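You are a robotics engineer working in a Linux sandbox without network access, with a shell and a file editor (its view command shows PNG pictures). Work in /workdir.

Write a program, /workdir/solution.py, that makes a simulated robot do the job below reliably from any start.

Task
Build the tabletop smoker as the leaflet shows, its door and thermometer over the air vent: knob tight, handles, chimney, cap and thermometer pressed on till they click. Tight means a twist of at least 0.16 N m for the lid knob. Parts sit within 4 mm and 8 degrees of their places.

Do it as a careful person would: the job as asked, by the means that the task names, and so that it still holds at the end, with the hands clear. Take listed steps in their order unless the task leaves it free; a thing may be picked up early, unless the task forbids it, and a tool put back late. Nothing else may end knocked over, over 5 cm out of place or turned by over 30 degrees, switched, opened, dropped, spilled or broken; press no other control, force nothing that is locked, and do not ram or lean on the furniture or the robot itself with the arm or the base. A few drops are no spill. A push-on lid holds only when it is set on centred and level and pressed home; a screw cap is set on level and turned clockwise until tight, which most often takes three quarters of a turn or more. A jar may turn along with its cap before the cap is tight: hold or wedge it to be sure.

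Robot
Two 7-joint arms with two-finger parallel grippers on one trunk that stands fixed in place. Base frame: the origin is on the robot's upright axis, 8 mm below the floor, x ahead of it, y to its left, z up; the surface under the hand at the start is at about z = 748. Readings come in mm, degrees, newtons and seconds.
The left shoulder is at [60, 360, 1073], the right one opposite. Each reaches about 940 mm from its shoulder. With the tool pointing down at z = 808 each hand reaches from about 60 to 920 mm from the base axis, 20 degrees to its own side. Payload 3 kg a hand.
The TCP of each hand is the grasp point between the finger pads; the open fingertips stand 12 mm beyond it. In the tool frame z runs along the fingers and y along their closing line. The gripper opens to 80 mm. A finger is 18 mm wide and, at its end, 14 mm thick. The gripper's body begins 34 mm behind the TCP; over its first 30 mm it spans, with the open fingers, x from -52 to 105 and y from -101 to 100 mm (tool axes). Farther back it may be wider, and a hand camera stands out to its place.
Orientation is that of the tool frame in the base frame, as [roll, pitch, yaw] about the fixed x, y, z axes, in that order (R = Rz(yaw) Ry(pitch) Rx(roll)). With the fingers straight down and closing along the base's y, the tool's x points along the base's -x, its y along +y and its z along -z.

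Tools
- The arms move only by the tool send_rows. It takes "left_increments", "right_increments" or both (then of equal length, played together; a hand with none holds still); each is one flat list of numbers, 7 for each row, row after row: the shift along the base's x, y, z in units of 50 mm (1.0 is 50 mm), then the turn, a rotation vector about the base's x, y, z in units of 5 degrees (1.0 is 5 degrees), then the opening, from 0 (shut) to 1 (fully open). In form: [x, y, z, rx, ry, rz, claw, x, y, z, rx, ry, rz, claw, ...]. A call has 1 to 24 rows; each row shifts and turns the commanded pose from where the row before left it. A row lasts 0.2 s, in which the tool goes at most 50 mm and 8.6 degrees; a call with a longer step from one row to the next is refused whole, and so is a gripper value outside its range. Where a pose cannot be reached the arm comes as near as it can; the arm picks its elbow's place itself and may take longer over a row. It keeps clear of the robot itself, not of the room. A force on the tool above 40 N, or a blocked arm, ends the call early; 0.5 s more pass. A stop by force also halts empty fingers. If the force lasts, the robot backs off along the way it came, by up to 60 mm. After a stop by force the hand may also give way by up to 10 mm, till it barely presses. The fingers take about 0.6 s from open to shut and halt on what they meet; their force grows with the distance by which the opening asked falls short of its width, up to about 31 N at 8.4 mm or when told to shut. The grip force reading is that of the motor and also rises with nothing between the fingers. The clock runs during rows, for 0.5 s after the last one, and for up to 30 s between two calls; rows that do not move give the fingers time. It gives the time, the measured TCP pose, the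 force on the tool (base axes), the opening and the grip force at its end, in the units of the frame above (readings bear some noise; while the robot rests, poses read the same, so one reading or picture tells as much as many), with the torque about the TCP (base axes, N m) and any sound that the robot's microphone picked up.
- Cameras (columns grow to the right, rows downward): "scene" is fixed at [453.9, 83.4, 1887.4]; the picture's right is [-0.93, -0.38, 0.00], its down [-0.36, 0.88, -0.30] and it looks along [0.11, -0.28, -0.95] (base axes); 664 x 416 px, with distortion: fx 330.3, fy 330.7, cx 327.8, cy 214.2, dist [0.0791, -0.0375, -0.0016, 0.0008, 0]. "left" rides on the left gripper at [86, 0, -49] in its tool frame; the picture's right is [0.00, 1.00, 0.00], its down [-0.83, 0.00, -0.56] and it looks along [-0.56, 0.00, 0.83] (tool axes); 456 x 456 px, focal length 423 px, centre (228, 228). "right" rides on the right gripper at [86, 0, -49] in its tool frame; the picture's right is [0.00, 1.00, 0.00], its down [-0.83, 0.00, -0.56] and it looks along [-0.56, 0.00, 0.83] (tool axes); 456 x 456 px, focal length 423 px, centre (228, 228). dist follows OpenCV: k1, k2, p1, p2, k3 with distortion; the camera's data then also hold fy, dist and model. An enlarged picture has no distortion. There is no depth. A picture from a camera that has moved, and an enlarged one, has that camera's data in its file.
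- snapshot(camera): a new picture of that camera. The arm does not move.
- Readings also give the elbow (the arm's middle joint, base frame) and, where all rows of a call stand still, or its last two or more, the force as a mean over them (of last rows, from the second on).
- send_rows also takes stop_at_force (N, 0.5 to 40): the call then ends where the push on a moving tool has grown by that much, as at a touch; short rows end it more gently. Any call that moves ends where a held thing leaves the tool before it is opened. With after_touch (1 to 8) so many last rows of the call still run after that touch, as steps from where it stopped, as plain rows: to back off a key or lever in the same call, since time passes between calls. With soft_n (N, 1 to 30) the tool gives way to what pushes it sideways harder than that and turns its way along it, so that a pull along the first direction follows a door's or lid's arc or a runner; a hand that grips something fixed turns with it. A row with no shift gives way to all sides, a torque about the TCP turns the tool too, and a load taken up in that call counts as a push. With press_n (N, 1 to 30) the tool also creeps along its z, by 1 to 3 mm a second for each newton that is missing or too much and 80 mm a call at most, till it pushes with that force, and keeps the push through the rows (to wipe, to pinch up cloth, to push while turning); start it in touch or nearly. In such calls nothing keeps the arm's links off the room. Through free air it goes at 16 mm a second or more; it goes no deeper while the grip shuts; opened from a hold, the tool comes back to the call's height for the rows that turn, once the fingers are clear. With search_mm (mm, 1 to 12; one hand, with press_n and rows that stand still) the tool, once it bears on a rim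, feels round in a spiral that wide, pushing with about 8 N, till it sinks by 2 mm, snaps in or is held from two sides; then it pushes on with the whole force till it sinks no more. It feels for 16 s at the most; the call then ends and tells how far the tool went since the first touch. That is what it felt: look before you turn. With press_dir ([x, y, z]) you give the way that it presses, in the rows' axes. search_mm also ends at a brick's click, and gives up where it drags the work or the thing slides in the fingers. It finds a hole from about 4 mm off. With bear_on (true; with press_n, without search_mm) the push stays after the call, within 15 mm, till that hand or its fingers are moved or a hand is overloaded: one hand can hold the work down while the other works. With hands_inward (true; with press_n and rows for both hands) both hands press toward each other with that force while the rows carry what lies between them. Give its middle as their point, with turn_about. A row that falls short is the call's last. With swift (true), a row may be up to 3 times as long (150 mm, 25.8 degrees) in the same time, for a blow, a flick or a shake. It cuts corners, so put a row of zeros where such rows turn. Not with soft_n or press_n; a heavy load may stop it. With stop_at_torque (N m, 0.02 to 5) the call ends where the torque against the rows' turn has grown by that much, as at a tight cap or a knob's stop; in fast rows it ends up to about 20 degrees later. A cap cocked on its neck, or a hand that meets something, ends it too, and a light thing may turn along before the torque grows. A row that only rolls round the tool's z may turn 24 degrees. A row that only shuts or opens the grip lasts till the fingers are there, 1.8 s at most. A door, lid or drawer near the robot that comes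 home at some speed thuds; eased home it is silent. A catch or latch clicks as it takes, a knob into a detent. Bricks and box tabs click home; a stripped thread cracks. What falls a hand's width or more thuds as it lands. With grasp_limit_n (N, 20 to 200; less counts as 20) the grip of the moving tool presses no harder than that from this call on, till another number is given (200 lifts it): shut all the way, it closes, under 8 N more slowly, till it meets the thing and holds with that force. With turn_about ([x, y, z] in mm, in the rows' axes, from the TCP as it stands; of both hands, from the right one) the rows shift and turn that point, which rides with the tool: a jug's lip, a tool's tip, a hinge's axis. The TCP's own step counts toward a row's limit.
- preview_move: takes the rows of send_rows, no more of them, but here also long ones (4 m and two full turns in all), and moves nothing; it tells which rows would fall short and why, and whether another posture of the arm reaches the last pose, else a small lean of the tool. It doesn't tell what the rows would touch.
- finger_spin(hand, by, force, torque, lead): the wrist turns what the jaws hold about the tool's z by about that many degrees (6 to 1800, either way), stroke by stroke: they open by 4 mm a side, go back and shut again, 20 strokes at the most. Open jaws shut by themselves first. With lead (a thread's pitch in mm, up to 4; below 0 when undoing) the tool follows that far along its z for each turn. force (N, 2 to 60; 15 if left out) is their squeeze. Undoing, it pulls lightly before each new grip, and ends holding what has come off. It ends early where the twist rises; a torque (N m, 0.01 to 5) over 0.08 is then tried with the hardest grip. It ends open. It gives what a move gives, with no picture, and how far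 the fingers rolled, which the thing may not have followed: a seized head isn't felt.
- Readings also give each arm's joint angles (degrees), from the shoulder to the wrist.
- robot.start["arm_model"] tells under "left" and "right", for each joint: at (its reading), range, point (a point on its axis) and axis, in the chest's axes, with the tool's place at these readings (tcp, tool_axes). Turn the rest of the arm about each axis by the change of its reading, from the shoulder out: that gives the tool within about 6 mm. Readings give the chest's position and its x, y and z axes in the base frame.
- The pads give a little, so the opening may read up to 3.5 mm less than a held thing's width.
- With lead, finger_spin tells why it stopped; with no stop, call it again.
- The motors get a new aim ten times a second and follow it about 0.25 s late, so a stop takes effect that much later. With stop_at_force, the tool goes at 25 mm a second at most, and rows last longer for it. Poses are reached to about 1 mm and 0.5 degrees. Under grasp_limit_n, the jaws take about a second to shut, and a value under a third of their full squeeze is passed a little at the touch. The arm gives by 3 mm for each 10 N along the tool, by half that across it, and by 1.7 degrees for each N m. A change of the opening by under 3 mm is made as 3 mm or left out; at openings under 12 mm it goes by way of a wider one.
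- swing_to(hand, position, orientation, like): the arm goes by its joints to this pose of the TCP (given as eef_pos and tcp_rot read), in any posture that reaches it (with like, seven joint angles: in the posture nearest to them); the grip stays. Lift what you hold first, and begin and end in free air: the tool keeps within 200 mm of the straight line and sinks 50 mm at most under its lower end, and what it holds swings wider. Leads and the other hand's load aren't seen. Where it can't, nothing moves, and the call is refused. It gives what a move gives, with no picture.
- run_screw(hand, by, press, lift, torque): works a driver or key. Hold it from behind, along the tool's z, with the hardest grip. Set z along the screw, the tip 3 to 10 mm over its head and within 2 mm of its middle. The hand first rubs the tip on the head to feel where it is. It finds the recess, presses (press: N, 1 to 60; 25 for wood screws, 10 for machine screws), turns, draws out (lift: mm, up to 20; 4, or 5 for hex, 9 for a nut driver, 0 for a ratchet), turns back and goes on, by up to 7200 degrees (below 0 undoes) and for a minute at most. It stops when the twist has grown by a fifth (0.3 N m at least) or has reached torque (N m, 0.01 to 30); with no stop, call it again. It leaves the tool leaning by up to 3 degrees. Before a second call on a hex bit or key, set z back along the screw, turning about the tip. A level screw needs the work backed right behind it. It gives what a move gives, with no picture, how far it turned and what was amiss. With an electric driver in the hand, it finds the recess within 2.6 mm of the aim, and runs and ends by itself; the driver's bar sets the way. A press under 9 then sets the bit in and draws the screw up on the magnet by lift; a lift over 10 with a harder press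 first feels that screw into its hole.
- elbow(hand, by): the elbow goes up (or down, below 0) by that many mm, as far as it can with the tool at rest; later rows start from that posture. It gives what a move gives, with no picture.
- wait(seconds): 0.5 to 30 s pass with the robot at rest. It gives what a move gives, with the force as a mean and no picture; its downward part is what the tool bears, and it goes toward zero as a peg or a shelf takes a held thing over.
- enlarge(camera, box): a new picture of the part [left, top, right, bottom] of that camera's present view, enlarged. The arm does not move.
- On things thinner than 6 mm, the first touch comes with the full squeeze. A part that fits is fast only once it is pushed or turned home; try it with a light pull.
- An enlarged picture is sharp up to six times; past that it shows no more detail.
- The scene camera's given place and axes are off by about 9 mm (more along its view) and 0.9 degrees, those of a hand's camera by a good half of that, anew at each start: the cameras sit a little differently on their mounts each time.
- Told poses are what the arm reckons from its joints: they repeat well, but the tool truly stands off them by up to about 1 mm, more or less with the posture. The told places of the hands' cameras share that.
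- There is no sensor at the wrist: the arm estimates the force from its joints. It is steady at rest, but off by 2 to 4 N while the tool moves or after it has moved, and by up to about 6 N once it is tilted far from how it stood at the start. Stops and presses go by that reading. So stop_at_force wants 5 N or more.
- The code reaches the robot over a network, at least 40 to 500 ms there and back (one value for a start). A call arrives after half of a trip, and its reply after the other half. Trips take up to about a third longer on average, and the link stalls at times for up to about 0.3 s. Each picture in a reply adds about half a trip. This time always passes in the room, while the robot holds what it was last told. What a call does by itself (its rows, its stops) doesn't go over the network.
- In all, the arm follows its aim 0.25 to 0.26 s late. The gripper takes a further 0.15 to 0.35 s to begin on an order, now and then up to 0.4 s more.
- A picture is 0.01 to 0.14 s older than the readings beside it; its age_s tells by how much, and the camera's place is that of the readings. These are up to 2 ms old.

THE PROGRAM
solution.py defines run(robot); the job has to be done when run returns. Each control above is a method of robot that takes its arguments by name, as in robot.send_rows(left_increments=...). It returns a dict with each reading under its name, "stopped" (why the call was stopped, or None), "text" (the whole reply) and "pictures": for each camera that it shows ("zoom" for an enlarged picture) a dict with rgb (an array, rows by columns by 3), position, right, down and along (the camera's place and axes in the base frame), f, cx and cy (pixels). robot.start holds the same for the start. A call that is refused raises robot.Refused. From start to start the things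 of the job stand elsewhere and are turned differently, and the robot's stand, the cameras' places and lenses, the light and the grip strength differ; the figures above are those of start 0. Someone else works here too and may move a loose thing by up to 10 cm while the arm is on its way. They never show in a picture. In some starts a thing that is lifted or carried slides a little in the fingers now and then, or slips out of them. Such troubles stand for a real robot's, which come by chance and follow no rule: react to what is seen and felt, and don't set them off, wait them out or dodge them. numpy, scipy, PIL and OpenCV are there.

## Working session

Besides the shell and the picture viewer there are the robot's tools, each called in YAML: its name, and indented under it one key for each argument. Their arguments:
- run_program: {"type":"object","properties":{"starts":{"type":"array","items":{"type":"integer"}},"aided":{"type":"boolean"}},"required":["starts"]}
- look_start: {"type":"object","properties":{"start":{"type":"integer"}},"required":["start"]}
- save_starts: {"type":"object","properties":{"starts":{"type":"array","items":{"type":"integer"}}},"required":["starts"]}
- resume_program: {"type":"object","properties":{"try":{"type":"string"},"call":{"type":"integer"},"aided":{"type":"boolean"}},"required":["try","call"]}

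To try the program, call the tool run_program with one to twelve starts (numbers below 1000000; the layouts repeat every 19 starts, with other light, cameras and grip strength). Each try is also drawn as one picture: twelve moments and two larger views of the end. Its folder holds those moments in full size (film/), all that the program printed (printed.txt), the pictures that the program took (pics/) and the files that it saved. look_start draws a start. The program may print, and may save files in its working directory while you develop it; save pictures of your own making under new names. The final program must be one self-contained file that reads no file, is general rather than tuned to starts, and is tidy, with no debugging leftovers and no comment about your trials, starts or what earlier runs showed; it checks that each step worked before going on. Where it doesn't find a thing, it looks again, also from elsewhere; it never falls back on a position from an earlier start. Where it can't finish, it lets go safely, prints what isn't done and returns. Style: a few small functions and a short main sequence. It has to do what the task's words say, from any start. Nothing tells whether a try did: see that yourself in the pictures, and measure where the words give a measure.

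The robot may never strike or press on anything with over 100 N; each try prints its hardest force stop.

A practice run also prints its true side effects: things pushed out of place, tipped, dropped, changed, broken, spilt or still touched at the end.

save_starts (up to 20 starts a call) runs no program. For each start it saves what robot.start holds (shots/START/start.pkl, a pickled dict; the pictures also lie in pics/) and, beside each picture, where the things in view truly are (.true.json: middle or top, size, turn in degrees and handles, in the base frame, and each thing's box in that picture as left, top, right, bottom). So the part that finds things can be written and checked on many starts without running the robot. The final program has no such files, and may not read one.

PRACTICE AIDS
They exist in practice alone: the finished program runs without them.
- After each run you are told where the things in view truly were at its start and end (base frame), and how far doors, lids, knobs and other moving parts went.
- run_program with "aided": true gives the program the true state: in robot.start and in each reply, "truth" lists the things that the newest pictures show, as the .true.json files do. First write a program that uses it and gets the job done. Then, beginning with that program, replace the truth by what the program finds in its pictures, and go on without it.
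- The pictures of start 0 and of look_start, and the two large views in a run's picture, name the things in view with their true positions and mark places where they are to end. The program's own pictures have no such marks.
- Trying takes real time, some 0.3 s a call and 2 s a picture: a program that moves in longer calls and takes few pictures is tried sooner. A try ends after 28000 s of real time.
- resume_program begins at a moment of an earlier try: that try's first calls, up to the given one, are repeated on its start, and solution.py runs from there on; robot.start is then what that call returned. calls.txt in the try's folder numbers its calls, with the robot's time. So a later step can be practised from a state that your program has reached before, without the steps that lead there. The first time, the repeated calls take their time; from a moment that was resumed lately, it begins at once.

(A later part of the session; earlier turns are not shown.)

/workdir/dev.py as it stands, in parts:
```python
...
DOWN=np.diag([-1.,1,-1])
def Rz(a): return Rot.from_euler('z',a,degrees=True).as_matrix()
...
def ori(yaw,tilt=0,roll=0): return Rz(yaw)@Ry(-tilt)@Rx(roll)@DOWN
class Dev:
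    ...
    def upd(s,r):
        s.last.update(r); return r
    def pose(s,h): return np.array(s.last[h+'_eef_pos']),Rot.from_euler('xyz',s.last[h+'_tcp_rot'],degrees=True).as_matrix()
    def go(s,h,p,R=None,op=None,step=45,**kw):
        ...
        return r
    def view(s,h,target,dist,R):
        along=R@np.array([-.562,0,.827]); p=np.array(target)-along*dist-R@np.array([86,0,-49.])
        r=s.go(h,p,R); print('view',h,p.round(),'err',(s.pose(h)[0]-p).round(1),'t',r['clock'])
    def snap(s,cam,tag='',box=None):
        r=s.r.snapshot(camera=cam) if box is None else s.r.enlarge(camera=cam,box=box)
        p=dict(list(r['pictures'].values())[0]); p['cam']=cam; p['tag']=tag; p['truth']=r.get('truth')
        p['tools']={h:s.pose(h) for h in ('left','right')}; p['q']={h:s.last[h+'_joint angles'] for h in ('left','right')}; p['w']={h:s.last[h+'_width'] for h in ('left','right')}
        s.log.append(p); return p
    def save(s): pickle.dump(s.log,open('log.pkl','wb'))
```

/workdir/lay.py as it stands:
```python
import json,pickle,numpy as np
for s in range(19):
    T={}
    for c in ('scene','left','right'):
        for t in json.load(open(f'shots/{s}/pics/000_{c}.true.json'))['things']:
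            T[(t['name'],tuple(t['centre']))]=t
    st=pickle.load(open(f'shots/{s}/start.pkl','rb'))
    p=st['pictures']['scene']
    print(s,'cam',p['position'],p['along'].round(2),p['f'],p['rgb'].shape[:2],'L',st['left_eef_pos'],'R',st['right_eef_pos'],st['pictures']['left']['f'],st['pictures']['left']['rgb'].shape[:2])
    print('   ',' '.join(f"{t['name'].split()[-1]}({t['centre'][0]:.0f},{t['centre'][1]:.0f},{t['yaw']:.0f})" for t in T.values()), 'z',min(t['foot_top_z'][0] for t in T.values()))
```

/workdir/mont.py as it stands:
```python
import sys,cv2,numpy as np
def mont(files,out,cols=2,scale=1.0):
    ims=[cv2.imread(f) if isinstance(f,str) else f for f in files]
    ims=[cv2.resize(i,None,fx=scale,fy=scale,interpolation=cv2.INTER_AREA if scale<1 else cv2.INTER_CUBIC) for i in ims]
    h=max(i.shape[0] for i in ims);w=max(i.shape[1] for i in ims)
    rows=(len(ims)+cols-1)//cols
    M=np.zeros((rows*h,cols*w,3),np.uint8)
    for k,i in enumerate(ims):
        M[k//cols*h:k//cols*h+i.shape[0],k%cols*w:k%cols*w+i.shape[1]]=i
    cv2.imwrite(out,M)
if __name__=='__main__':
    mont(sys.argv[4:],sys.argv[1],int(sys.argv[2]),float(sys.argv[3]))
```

```bash
cd /workdir; ls runs; R=$(ls -d runs/* | tail -1); head -c 3500 $R/printed.txt; ls $R; python3 mont.py pics/a.png 4 1 $R/pics/0{01,02,03,04,05,06,07,08,09,10,11,12}_right.png;  python3 mont.py pics/b.png 3 1 $R/pics/0{13,14,15,16,17}_right.png $R/pics/018_scene.png
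```

```text
002_start0
003_start0
{'stopped': None, 'text': "clock: 1.7\nleft_eef_pos: [484.3, 199.8, 1110.6]\nleft_tcp_rot: [-179.8, 0.0, 180.0]\nleft_ft_force: [-0.7, -1.1, 1.1]\nleft_ft_torque: [0.14, 0.02, -0.03]\nleft_width: 80.0\nleft_grasp_force: 0.0\nleft_joint angles: [26.1, -18.1, -5.0, 132.1, -1.5, 65.8, 21.9]\nleft_elbow: [44.9, 375.0, 1399.1]\nright_eef_pos: [407.4, -365.0, 1083.5]\nright_tcp_rot: [180.0, 0.0, 180.0]\nright_ft_force: [0.6, -1.1, -0.2]\nright_ft_torque: [0.12, 0.1, 0.07]\nright_width: 80.0\nright_grasp_force: 0.0\nright_joint angles: [-0.8, -37.0, 0.0, 151.5, 0.0, 65.5, -0.8]\nright_elbow: [-63.9, -358.1, 1375.1]\nleft joints allow a turn about the tool's z of: [280.0, -100.0]\nchest position: [-0.0, -0.3, 1073.1]\nchest axes: [[1.0, 0.0001, 0.0], [-0.0001, 1.0, 0.0002], [0.0, -0.0002, 1.0]]", 'clock': 1.7, 'left_eef_pos': [484.3, 199.8, 1110.6], 'left_tcp_rot': [-179.8, 0.0, 180.0], 'left_ft_force': [-0.7, -1.1, 1.1], 'left_ft_torque': [0.14, 0.02, -0.03], 'left_width': 80.0, 'left_grasp_force': 0.0, 'left_joint angles': [26.1, -18.1, -5.0, 132.1, -1.5, 65.8, 21.9], 'left_elbow': [44.9, 375.0, 1399.1], 'right_eef_pos': [407.4, -365.0, 1083.5], 'right_tcp_rot': [180.0, 0.0, 180.0], 'right_ft_force': [0.6, -1.1, -0.2], 'right_ft_torque': [0.12, 0.1, 0.07], 'right_width': 80.0, 'right_grasp_force': 0.0, 'right_joint angles': [-0.8, -37.0, 0.0, 151.5, 0.0, 65.5, -0.8], 'right_elbow': [-63.9, -358.1, 1375.1], "left joints allow a turn about the tool's z of": [280.0, -100.0], 'chest position': [-0.0, -0.3, 1073.1], 'chest axes': [[1.0, 0.0001, 0.0], [-0.0001, 1.0, 0.0002], [0.0, -0.0002, 1.0]]} []
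right hand would fall short: row 1 (row 1: the arm is stretched; short by 173.0 mm and 0.0 degrees; no clear posture reaches the last pose from here)
every row is in reach
view right [ 441. -323. 1014.] err [-0.2  0.6  0.5] t 3.5
view right [ 295. -257.  973.] err [ 0.2 -0.5  0.5] t 6.5
view right [ 365. -409.  994.] err [-0.8 -0.7 -0.1] t 9.9
view right [ 465. -409.  994.] err [ 0.1 -0.2  0.1] t 12.4
view right [ 535. -389.  973.] err [-0.1  1.4 -0.1] t 14.4
view right [ 640. -540. 1014.] err [ 0.7 -0.9 -0.5] t 16.4
view right [ 485. -610.  993.] err [-0.6 -0.4  0.1] t 19.8
view right [ 579. -492. 1034.] err [-0.7 -0.7  0.1] t 22.5
view right [ 506. -363.  993.] err [0.4 0.2 0.5] t 25.5
view right [ 563. -624.  908.] err [-0.1  0.4 -0.6] t 28.4
view right [ 468. -703.  916.] err [-0.8 -0.6  0.8] t 31.7
view right [ 591. -723.  931.] err [-19.1   3.9  -2.8] t 34.1
view right [ 380. -559.  991.] err [-0.6 -0.2  0.3] t 36.4
view right [ 292. -436.  951.] err [ 11.9 -15.4   5. ] t 39.5
view right [ 501. -216.  986.] err [-0.1  0.4  0.2] t 41.9
view right [ 687. -319. 1051.] err [ 0.5 -0.1 -0.1] t 45.1
view right [ 600. -384. 1034.] err [-0.3  1.4  0.4] t 48.5
42.59381699562073
calls.txt
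film
film.png
log.pkl
pics
printed.txt
solution.py[ WARN:0@0.009] global loadsave.cpp:275 findDecoder imread_('runs/003_start0/pics/001_right.png'): can't open/read file: check file path/integrity
[ WARN:0@0.009] global loadsave.cpp:275 findDecoder imread_('runs/003_start0/pics/002_right.png'): can't open/read file: check file path/integrity
[ WARN:0@0.009] global loadsave.cpp:275 findDecoder imread_('runs/003_start0/pics/003_right.png'): can't open/read file: check file path/integrity
[ WARN:0@0.009] global loadsave.cpp:275 findDecoder imread_('runs/003_start0/pics/004_right.png'): can't open/read file: check file path/integrity
[ WARN:0@0.016] global loadsave.cpp:275 findDecoder imread_('runs/003_start0/pics/006_right.png'): can't open/read file: check file path/integrity
[ WARN:0@0.016] global loadsave.cpp:275 findDecoder imread_('runs/003_start0/pics/007_right.png'): can't open/read file: check file path/integrity
[ WARN:0@0.021] global loadsave.cpp:275 findDecoder imread_('runs/003_start0/pics/009_right.png'): can't open/read file: check file path/integrity
[ WARN:0@0.027] global loadsave.cpp:275 findDecoder imread_('runs/003_start0/pics/011_right.png'): can't open/read file: check file path/integrity
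[ WARN:0@0.027] global loadsave.cpp:275 findDecoder imread_('runs/003_start0/pics/012_right.png'): can't open/read file: check file path/integrity
Traceback (most recent call last):
  File "/workdir/mont.py", line 12, in <module>
    mont(sys.argv[4:],sys.argv[1],int(sys.argv[2]),float(sys.argv[3]))
    ~~~~^^^^^^^^^^^^^^^^^^^^^^^^^^^^^^^^^^^^^^^^^^^^^^^^^^^^^^^^^^^^^^
  File "/workdir/mont.py", line 4, in mont
    ims=[cv2.resize(i,None,fx=scale,fy=scale,interpolation=cv2.INTER_AREA if scale<1 else cv2.INTER_CUBIC) for i in ims]
         ~~~~~~~~~~^^^^^^^^^^^^^^^^^^^^^^^^^^^^^^^^^^^^^^^^^^^^^^^^^^^^^^^^^^^^^^^^^^^^^^^^^^^^^^^^^^^^^^^
cv2.error: OpenCV(4.12.0) /io/opencv/modules/imgproc/src/resize.cpp:4208: error: (-215:Assertion failed) !ssize.empty() in function 'resize'

[ WARN:0@0.013] global loadsave.cpp:275 findDecoder imread_('runs/003_start0/pics/014_right.png'): can't open/read file: check file path/integrity
[ WARN:0@0.018] global loadsave.cpp:275 findDecoder imread_('runs/003_start0/pics/016_right.png'): can't open/read file: check file path/integrity
[ WARN:0@0.024] global loadsave.cpp:275 findDecoder imread_('runs/003_start0/pics/018_scene.png'): can't open/read file: check file path/integrity
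Traceback (most recent call last):
  File "/workdir/mont.py", line 12, in <module>
    mont(sys.argv[4:],sys.argv[1],int(sys.argv[2]),float(sys.argv[3]))
    ~~~~^^^^^^^^^^^^^^^^^^^^^^^^^^^^^^^^^^^^^^^^^^^^^^^^^^^^^^^^^^^^^^
  File "/workdir/mont.py", line 4, in mont
    ims=[cv2.resize(i,None,fx=scale,fy=scale,interpolation=cv2.INTER_AREA if scale<1 else cv2.INTER_CUBIC) for i in ims]
         ~~~~~~~~~~^^^^^^^^^^^^^^^^^^^^^^^^^^^^^^^^^^^^^^^^^^^^^^^^^^^^^^^^^^^^^^^^^^^^^^^^^^^^^^^^^^^^^^^
cv2.error: OpenCV(4.12.0) /io/opencv/modules/imgproc/src/resize.cpp:4208: error: (-215:Assertion failed) !ssize.empty() in function 'resize'
```

```bash
cd /workdir; ls runs/003_start0/pics | head -20 | tr '\n' ' '; head -8 runs/003_start0/calls.txt | cut -c1-200; F=($(ls runs/003_start0/pics/*.png | grep -v /000_)); python3 mont.py pics/a.png 4 1 ${F[@]:0:12};  python3 mont.py pics/b.png 3 1 ${F[@]:12:5}; python3 -c "
import pickle
L=pickle.load(open('runs/003_start0/log.pkl','rb'))
print({str(t) for p in L for t in p['truth'] if 'knob' in t['name'] and not t.pop('box',0)==5})"
```

```text
000_left.json 000_left.png 000_right.json 000_right.png 000_scene.json 000_scene.png 005_right.json 005_right.png 008_right.json 008_right.png 010_right.json 010_right.png 013_right.json 013_right.png 015_right.json 015_right.png 017_right.json 017_right.png 020_right.json 020_right.png 1 1.7 s send_rows
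2 1.8 s preview_move
3 2.0 s preview_move
4 3.5 s send_rows
5 3.7 s snapshot
6 6.5 s send_rows
7 6.7 s snapshot
8 9.9 s send_rows
{"{'name': 'lid knob', 'centre': [402.0, -750.0, 765.0], 'size': [30.0, 30.0, 34.0], 'yaw': 135.0, 'tilt': 0, 'foot_top_z': [748.0, 782.0]}"}
```

View /workdir/pics/a.png

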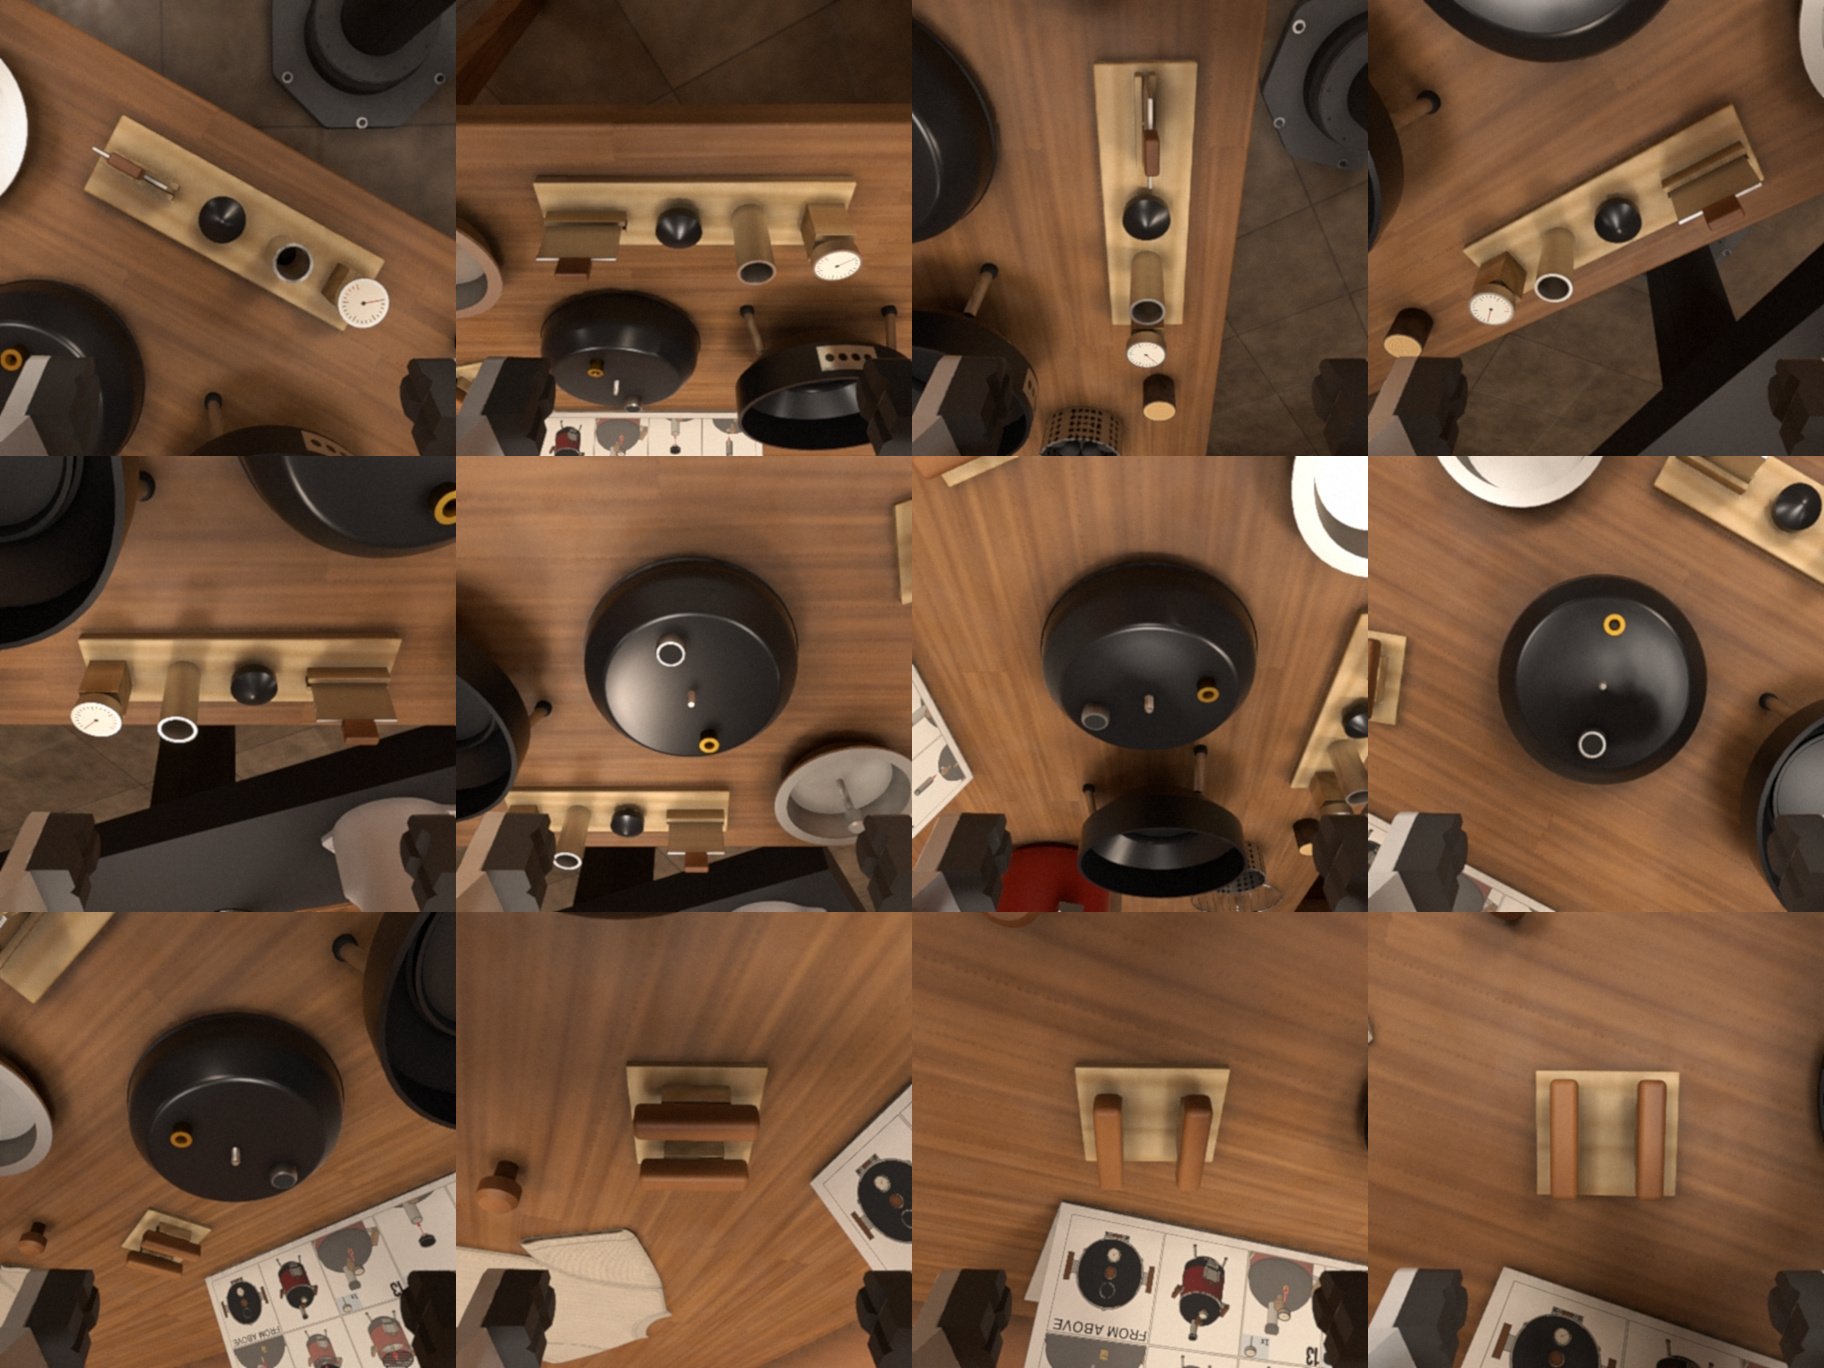

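View /workdir/pics/b.png

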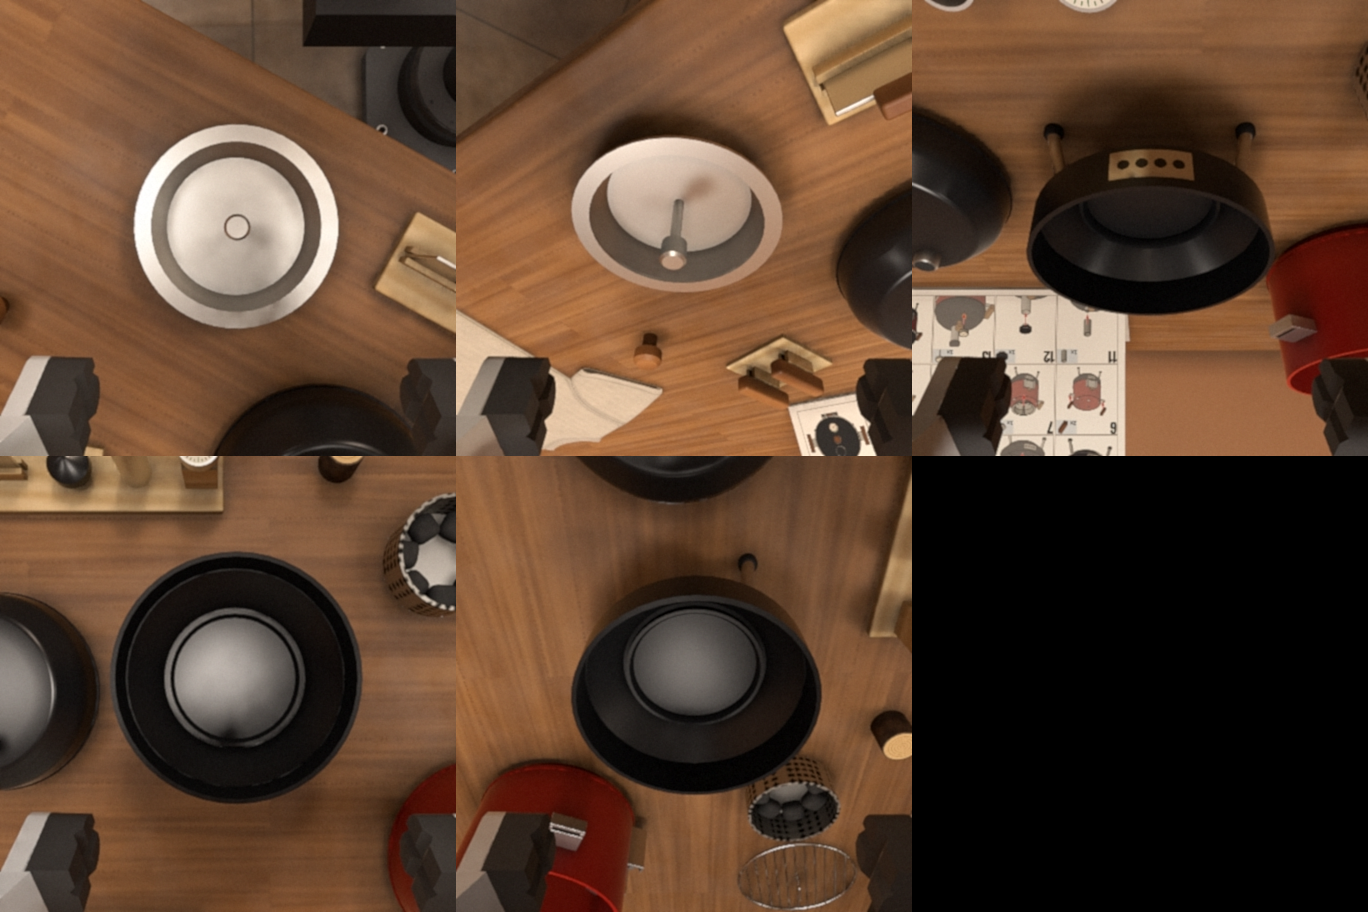

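```bash
cd /workdir; cat dev.py > solution.py; cat >> solution.py <<'E'
def run(robot):
    d=Dev(robot); t=time.time()
    h='right'
    d.go('left',[450,300,1150])
    d.view(h,(780,-590,860),400,ori(-29,25)); d.snap(h,'leaf')
    for b in ([0,60,228,288],[228,60,456,288],[0,180,228,408],[228,180,456,408]): d.snap(h,'leafz',b)
    d.view(h,(780,-590,860),400,ori(-60,15)); d.snap(h,'leaf')
    d.view(h,(780,-590,860),400,ori(0,15)); d.snap(h,'leaf')
    d.go(h,[350,-450,1150],ori(0))
    h='left'
    for tg,dist,R in [((705,111,760),300,ori(0,-20)),((705,111,760),300,ori(-90,10)),((705,111,760),250,ori(-19,25)),
        ((643,-78,770),260,ori(-30,0)),((643,-78,770),260,ori(-130,0)),((580,-100,770),330,ori(-190,0)),((580,-100,770),330,ori(40,0)),((560,-100,770),400,ori(-30,-25))]:
        d.view(h,tg,dist,R); d.snap(h)
    d.go(h,[550,0,1050],ori(-30,20))
    for tg,dist,R in [((901,-166,820),400,ori(-54,15)),((901,-166,820),400,ori(-20,20)),((901,-166,820),400,ori(-80,20)),((901,-166,820),350,ori(-54,40))]:
        d.view(h,tg,dist,R); d.snap(h,'barrel'); d.snap(h,'barrelz',[120,80,350,310])
    d.save(); print(time.time()-t)
E
```

```text
(no output)
```

run_program:
  starts: [0]
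  aided: true

```text
start 0: the program ran to its end; ended at 41 s after 41 calls; force stops 0; side effects: none; picture: runs/004_start0/film.png
truly, at the start (base frame, mm): fire bowl middle [650.0, -298.0, 798.0], turned -119.0 degrees; charcoal basket middle [643.0, -78.0, 769.0], turned -129.0 degrees; hickory chunk middle [516.0, -114.0, 766.0], turned -111.0 degrees; smoker barrel middle [901.0, -166.0, 814.0], turned -144.0 degrees; fire door middle [372.0, -399.0, 792.0], turned -119.0 degrees; water pan middle [337.0, -559.0, 780.0], turned -125.0 degrees; cooking grate middle [705.0, 111.0, 761.0], turned -109.0 degrees; smoker lid middle [553.0, -492.0, 783.0], turned -100.0 degrees; side handle middle [552.0, -691.0, 771.0], turned -99.0 degrees; side handle middle [544.0, -741.0, 771.0], turned -99.0 degrees; chimney middle [437.0, -284.0, 788.0], turned -119.0 degrees; chimney cap middle [410.0, -334.0, 772.0], turned -119.0 degrees; lid thermometer middle [467.0, -231.0, 784.0], turned -119.0 degrees; parts stand middle [415.0, -323.0, 771.0], turned -119.0 degrees
truly, at the end (base frame, mm): fire bowl middle [650.0, -298.0, 798.0], turned -119.0 degrees; charcoal basket middle [643.0, -78.0, 769.0], turned -129.0 degrees; hickory chunk middle [516.0, -114.0, 766.0], turned -111.0 degrees; smoker barrel middle [901.0, -166.0, 814.0], turned -144.0 degrees; fire door middle [372.0, -399.0, 792.0], turned -119.0 degrees; water pan middle [337.0, -559.0, 780.0], turned -125.0 degrees; cooking grate middle [705.0, 111.0, 761.0], turned -109.0 degrees; smoker lid middle [553.0, -492.0, 783.0], turned -100.0 degrees; side handle middle [552.0, -691.0, 771.0], turned -99.0 degrees; side handle middle [544.0, -741.0, 771.0], turned -99.0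 degrees; lid knob middle [402.0, -750.0, 765.0], turned 135.0 degrees; chimney middle [437.0, -284.0, 788.0], turned -119.0 degrees; chimney cap middle [410.0, -334.0, 772.0], turned -119.0 degrees; lid thermometer middle [467.0, -231.0, 784.0], turned -119.0 degrees; parts stand middle [415.0, -323.0, 771.0], turned -119.0 degrees
view right [ 566. -471. 1057.] err [-0.3  0.7  0.9] t 3.8
view right [ 676. -411. 1096.] err [ 0.6  0.1 -0.6] t 6.9
view right [ 573. -590. 1096.] err [-0.3 -0.1  0.6] t 9.4
view left [695. 111. 975.] err [-0.2  0.1  0.2] t 13.9
view left [705. 227. 942.] err [0.3 0.9 0.4] t 17.2
view left [595. 149. 880.] err [0.4 0.  0.6] t 20.3
view left [591. -48. 936.] err [-1.  -0.7  0.1] t 22.3
view left [682. -32. 936.] err [ 0.7  0.2 -0.3] t 25.9
view left [ 678. -117.  994.] err [ 0.7  1.2 -0.1] t 28.4
view left [ 504. -164.  994.] err [43.7 11.3  0.5] t 32.4
view left [ 554.  -97. 1084.] err [ -6.9 -55.8 -90.1] t 33.6
view left [7.790e+02 1.000e+00 1.056e+03] err [-232.  -153.9  -62.4] t 35.7
view left [ 688.  -88. 1037.] err [-140.6  -64.   -43.4] t 37.2
view left [ 862.   57. 1037.] err [-314.3 -209.8  -43.4] t 38.6
view left [760.  28. 933.] err [-213.  -180.    60.9] t 40.1
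37.76360535621643
```

```bash
cd /workdir; cat > sh.py <<'E'
import sys,pickle,glob,cv2
from mont import mont
run=glob.glob(f'runs/{sys.argv[1]}*')[0]
L=pickle.load(open(run+'/log.pkl','rb'))
idx=eval(sys.argv[2]); flip=len(sys.argv)>5
ims=[]
for i in idx:
    im=L[i]['rgb'][...,::-1]
    if flip: im=im[::-1,::-1]
    im=im.copy(); cv2.putText(im,f"{i} {L[i].get('tag','')}",(3,14),0,.5,(0,255,255)); ims.append(im)
mont(ims,'pics/a.png',int(sys.argv[3]),float(sys.argv[4]))
E
python3 sh.py 004 "[4,3,2,1]" 2 1.5 f; cp pics/a.png pics/b.png;  python3 sh.py 004 "[7,9,10,12,15,16,18,20,22]" 3 1 f
```

```text
(no output)
```

View /workdir/pics/b.png

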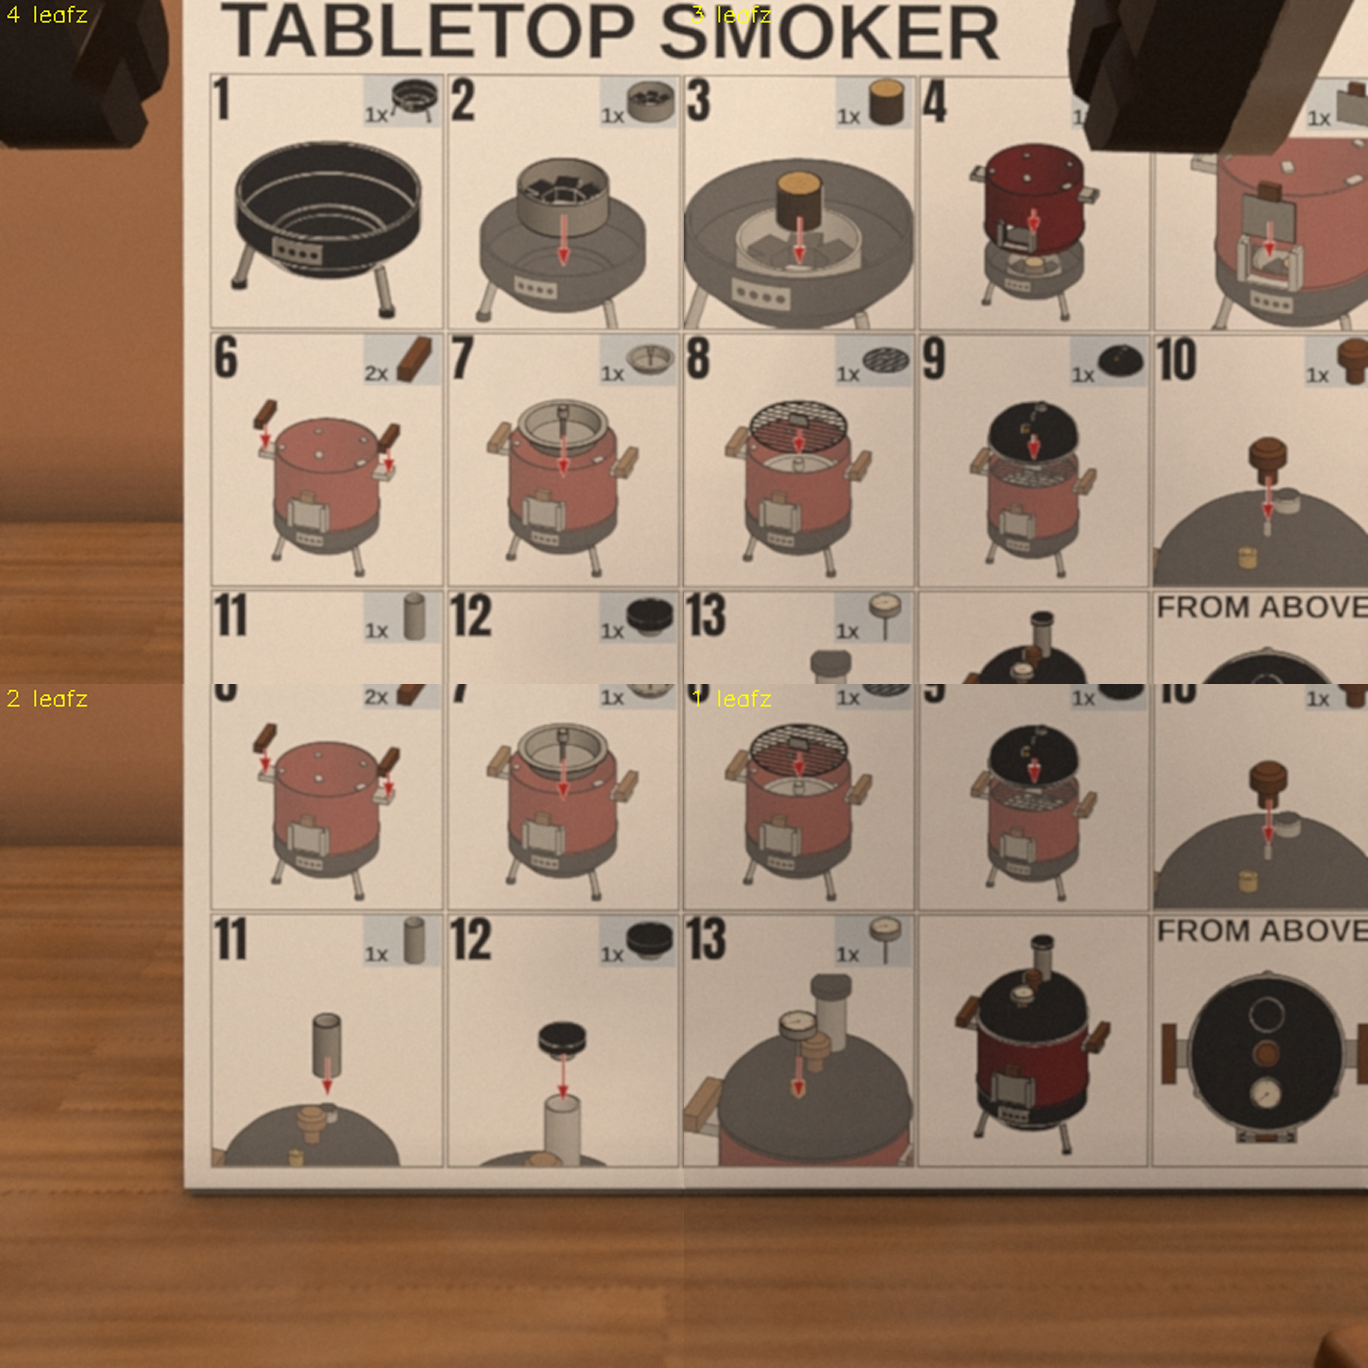

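View /workdir/pics/a.png

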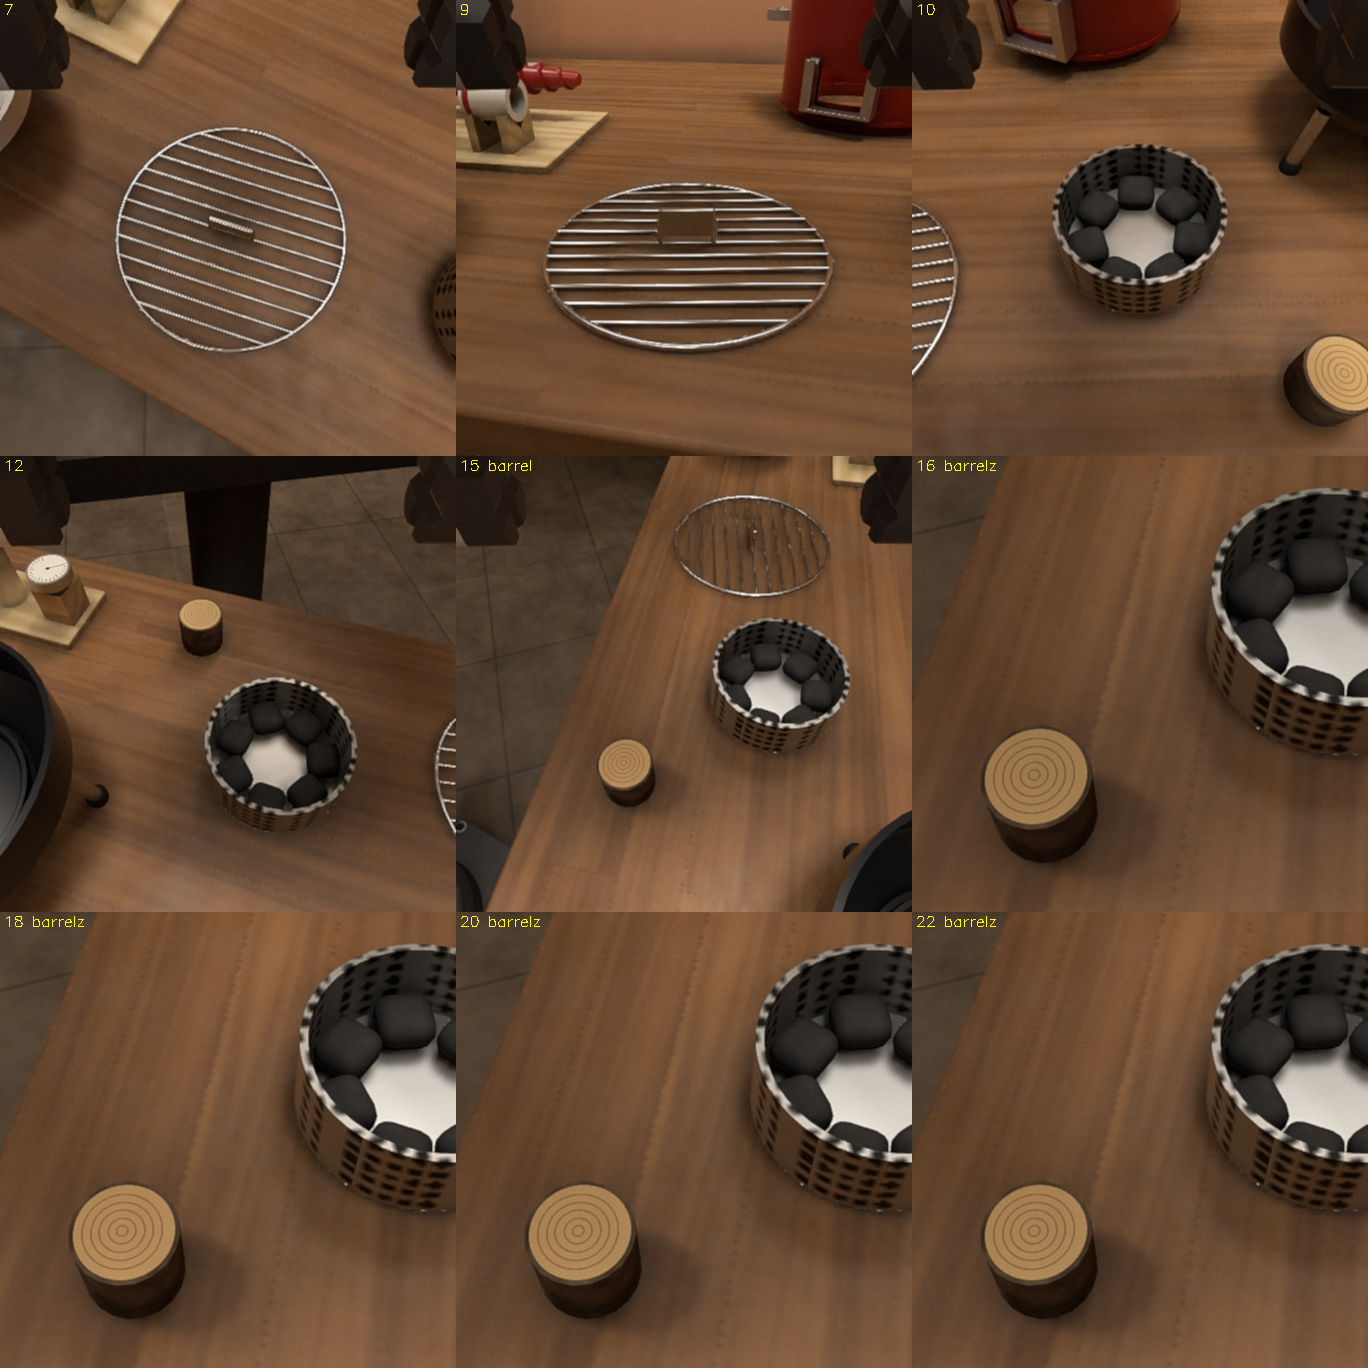

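```bash
cd /workdir
python3 - <<'E'
s=open('/workdir/dev.py').read()
a=s.index("    def go("); b=s.index("    def view(")
s=s[:a]+'''    def split(s,h,p,R):
        ax=np.cross([0,0,-1],R[:,2]); n=np.linalg.norm(ax); t=ax/max(n,1e-9)*np.arctan2(n,-R[2,2])
        Y=Rot.from_rotvec(-t).as_matrix()@R@DOWN; yaw=np.degrees(np.arctan2(Y[1,0],Y[0,0]))
        sg=1 if h=='left' else -1; mid=np.degrees(np.arctan2(p[1]-360*sg,p[0]-60))-45*sg
        return np.r_[p,np.degrees(t),(yaw-mid+180)%360-180+mid]
    def go(s,h,p,R=None,op=None,step=45,**kw):
        p0,R0=s.pose(h)
        if R is None: R=R0
        if op is not None: s.open[h]=op/80
        a,b=s.split(h,p0,R0),s.split(h,np.array(p,float),R); d=b-a
        n=int(max(1,np.ceil(np.linalg.norm(d[:3])/step),np.ceil((np.linalg.norm(d[3:6])+abs(d[6]))/8)))
        rows=[];Rp=R0
        for k in range(1,n+1):
            c=a+d*k/n; Rk=Rot.from_rotvec(c[3:6],degrees=True).as_matrix()@Rz(c[6])@DOWN
            rows.append(list(d[:3]/n/50)+list(Rot.from_matrix(Rk@Rp.T).as_rotvec(degrees=True)/5)+[s.open[h]]); Rp=Rk
        for k in range(0,n,24):
            r=s.upd(s.r.send_rows(**{h+'_increments':[float(x) for x in np.ravel(rows[k:k+24])]},**kw))
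            if r['stopped']: print('STOP',r['stopped']); break
        return r
    def rows(s,h,rows,**kw):
        return s.upd(s.r.send_rows(**{h+'_increments':[float(x) for r in rows for x in list(np.array(r[:3])/50)+list(np.array((list(r)+[0,0,0])[3:6])/5)+[s.open[h]]]},**kw))
    def st(s,h,tag=''):
        l=s.last; print(tag,l['clock'],l[h+'_eef_pos'],l[h+'_tcp_rot'],'F',l[h+'_ft_force'],'T',l[h+'_ft_torque'],'w',l[h+'_width'],l[h+'_grasp_force'],'q',l[h+'_joint angles'],[x for x in l['text'].split('\\n') if not x.startswith(('left_','right_','chest','clock')) and 'joints allow' not in x])
'''+s[b:]
s=s.replace("print('view',h,p.round(),'err',(s.pose(h)[0]-p).round(1),'t',r['clock'])","s.upd(s.r.wait(seconds=.6))\n        if np.linalg.norm(s.pose(h)[0]-p)>3: print('view short',p.round(),(s.pose(h)[0]-p).round(1))")
open('/workdir/dev.py','w').write(s)
E
cat dev.py > solution.py; cat >> solution.py <<'E'
def run(robot):
    d=Dev(robot); t=time.time()
    h='right'
    d.go('left',[450,300,1150])
    d.go(h,[600,-400,1050],ori(0)); d.st(h,'go')
    for i in range(2): d.upd(robot.wait(seconds=.5)); d.st(h,'wait')
    for i in range(2): d.rows(h,[[0,0,0]]); d.st(h,'zero')
    for i in range(4): d.rows(h,[[.3,0,0]]); d.st(h,'+.3')
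    for i in range(3): d.go(h,[600,-400,1050],ori(0)); d.st(h,'go')
    d.go(h,[800,-360,1100],ori(0))
    for x in (840,850,860,870): d.go(h,[x,-360,1100],ori(0)); d.st(h,x)
    d.rows(h,[[-20,0,0]]); d.st(h,'-20')
    d.go(h,[600,-300,1100],ori(0))
    for tg,dist,R in [((901,-166,820),400,ori(-20,20)),((901,-166,820),400,ori(30,20)),((901,-166,820),350,ori(-54,15))]:
        d.view(h,tg,dist,R); d.snap(h,'barrel'); d.snap(h,'barrelz',[90,80,370,360])
    d.go(h,[350,-450,1150],ori(0))
    h='left'
    d.go(h,[550,0,1050],ori(-30,20))
    for tg,dist,R in [((901,-166,820),400,ori(-54,15)),((901,-166,820),400,ori(-80,20)),((901,-166,820),350,ori(-54,35))]:
        d.view(h,tg,dist,R); d.snap(h,'barrel'); d.snap(h,'barrelz',[90,80,370,360])
    d.view(h,(847,-91,790),250,ori(-54,-5)); d.snap(h,'frame'); d.snap(h,'framez',[140,130,330,320])
    d.view(h,(847,-91,790),200,ori(0,25)); d.snap(h,'frame'); d.snap(h,'framez',[120,110,350,340])
    d.go(h,[450,300,1150],ori(0))
    for b in ([195,160,275,235],[280,150,360,230],[330,125,400,195],[345,180,425,250]): d.snap('scene','',b)
    d.save(); print(time.time()-t)
E
```

```text
(no output)
```

run_program:
  starts: [0]
  aided: true

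```text
start 0: the program ran to its end; ended at 70 s after 59 calls; force stops 0; side effects: none; picture: runs/005_start0/film.png
truly, at the start (base frame, mm): fire bowl middle [650.0, -298.0, 798.0], turned -119.0 degrees; charcoal basket middle [643.0, -78.0, 769.0], turned -129.0 degrees; hickory chunk middle [516.0, -114.0, 766.0], turned -111.0 degrees; smoker barrel middle [901.0, -166.0, 814.0], turned -144.0 degrees; fire door middle [372.0, -399.0, 792.0], turned -119.0 degrees; water pan middle [337.0, -559.0, 780.0], turned -125.0 degrees; cooking grate middle [705.0, 111.0, 761.0], turned -109.0 degrees; smoker lid middle [553.0, -492.0, 783.0], turned -100.0 degrees; side handle middle [552.0, -691.0, 771.0], turned -99.0 degrees; side handle middle [544.0, -741.0, 771.0], turned -99.0 degrees; chimney middle [437.0, -284.0, 788.0], turned -119.0 degrees; chimney cap middle [410.0, -334.0, 772.0], turned -119.0 degrees; lid thermometer middle [467.0, -231.0, 784.0], turned -119.0 degrees; parts stand middle [415.0, -323.0, 771.0], turned -119.0 degrees
truly, at the end (base frame, mm): fire bowl middle [650.0, -298.0, 798.0], turned -119.0 degrees; charcoal basket middle [643.0, -78.0, 769.0], turned -129.0 degrees; hickory chunk middle [516.0, -114.0, 766.0], turned -111.0 degrees; smoker barrel middle [901.0, -166.0, 814.0], turned -144.0 degrees; fire door middle [372.0, -399.0, 792.0], turned -119.0 degrees; water pan middle [337.0, -559.0, 780.0], turned -125.0 degrees; cooking grate middle [705.0, 111.0, 761.0], turned -109.0 degrees; smoker lid middle [553.0, -492.0, 783.0], turned -100.0 degrees; side handle middle [552.0, -691.0, 771.0], turned -99.0 degrees; side handle middle [544.0, -741.0, 771.0], turned -99.0 degrees; lid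 knob middle [402.0, -750.0, 765.0], turned 135.0 degrees; chimney middle [437.0, -284.0, 788.0], turned -119.0 degrees; chimney cap middle [410.0, -334.0, 772.0], turned -119.0 degrees; lid thermometer middle [467.0, -231.0, 784.0], turned -119.0 degrees; parts stand middle [415.0, -323.0, 771.0], turned -119.0 degrees
5] [-180.0, 0.0, -180.0] F [0.0, -0.9, -0.5] T [0.06, -0.18, 0.12] w 80.0 0.1 q [-1.9, 0.1, -2.3, 121.6, 0.0, 58.3, -4.2] []
+.3 9.8 [599.7, -399.1, 1050.5] [-180.0, 0.0, -180.0] F [0.0, -0.9, -0.5] T [0.06, -0.17, 0.13] w 80.0 0.0 q [-1.9, 0.1, -2.3, 121.6, 0.0, 58.3, -4.2] []
+.3 10.7 [601.1, -399.7, 1050.6] [-180.0, 0.0, -180.0] F [0.3, -0.7, 0.3] T [-0.01, -0.1, 0.11] w 80.0 0.0 q [-1.9, 0.3, -2.3, 121.3, 0.0, 58.4, -4.2] []
+.3 11.6 [601.1, -399.6, 1050.4] [-180.0, 0.0, -180.0] F [0.3, -0.7, 0.2] T [0.0, -0.1, 0.09] w 80.0 0.1 q [-1.9, 0.3, -2.3, 121.3, 0.0, 58.3, -4.2] []
go 12.5 [600.1, -399.9, 1049.6] [-180.0, 0.0, -180.0] F [0.5, -0.2, -0.6] T [-0.06, -0.04, 0.05] w 80.0 0.1 q [-1.9, 0.2, -2.3, 121.6, 0.0, 58.2, -4.3] []
go 13.4 [599.9, -399.9, 1050.2] [-180.0, 0.0, -180.0] F [1.0, 0.0, -0.3] T [-0.08, 0.0, 0.02] w 80.0 0.1 q [-1.9, 0.2, -2.3, 121.6, 0.0, 58.3, -4.3] []
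go 14.3 [599.8, -399.9, 1050.1] [-180.0, 0.0, -180.0] F [1.0, 0.0, -0.3] T [-0.05, 0.0, 0.01] w 80.0 0.0 q [-1.9, 0.2, -2.3, 121.6, 0.0, 58.3, -4.3] []
840 17.2 [828.7, -359.4, 1099.5] [-180.0, 0.1, -180.0] F [0.7, -0.1, 0.6] T [-0.03, -0.06, 0.08] w 80.0 0.0 q [0.2, 54.3, -0.5, 30.6, 0.4, 95.0, -0.1] ['right hand out of reach, approached as far as the arm can: row 1 (row 1: the arm is stretched; short by 12.0 mm and 0.0 degrees)']
850 18.2 [828.6, -359.8, 1098.7] [-180.0, 0.0, -180.0] F [0.4, 0.4, 0.8] T [-0.05, -0.05, 0.03] w 80.0 0.1 q [0.3, 55.8, -0.9, 28.0, 0.8, 96.2, -0.2] ['right hand out of reach, approached as far as the arm can: row 1 (row 1: the arm is stretched; short by 21.0 mm and 0.0 degrees)']
860 19.1 [828.7, -359.8, 1098.6] [-180.0, 0.0, -180.0] F [0.9, 0.3, 1.4] T [-0.03, 0.01, 0.01] w 80.0 0.0 q [0.3, 55.8, -0.9, 28.0, 0.8, 96.2, -0.2] ['right hand out of reach, approached as far as the arm can: row 1 (row 1: the arm is stretched; short by 31.0 mm and 0.0 degrees)']
870 19.9 [828.7, -360.5, 1097.4] [-180.0, 0.0, -180.0] F [-0.8, 0.3, -0.4] T [-0.04, -0.15, 0.07] w 80.0 0.1 q [0.3, 55.2, -0.9, 29.3, 0.8, 95.5, -0.2] ['right hand out of reach, approached as far as the arm can: row 1 (row 1: the arm is stretched; short by 41.0 mm and 0.0 degrees)']
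-20 21.7 [809.8, -359.6, 1098.1] [-180.0, 0.1, -180.0] F [0.5, -0.6, 0.2] T [0.14, -0.05, -0.01] w 80.0 0.0 q [0.5, 41.9, -0.9, 52.6, 0.6, 85.4, -0.2] []
view short [ 802.  -29. 1024.] [ -4.4 -10.1   0.1]
view short [ 862.   57. 1037.] [-39.3 -25.7   9.1]
view short [823. -58. 952.] [-21.9  29.6   0.3]
60.25636839866638
```

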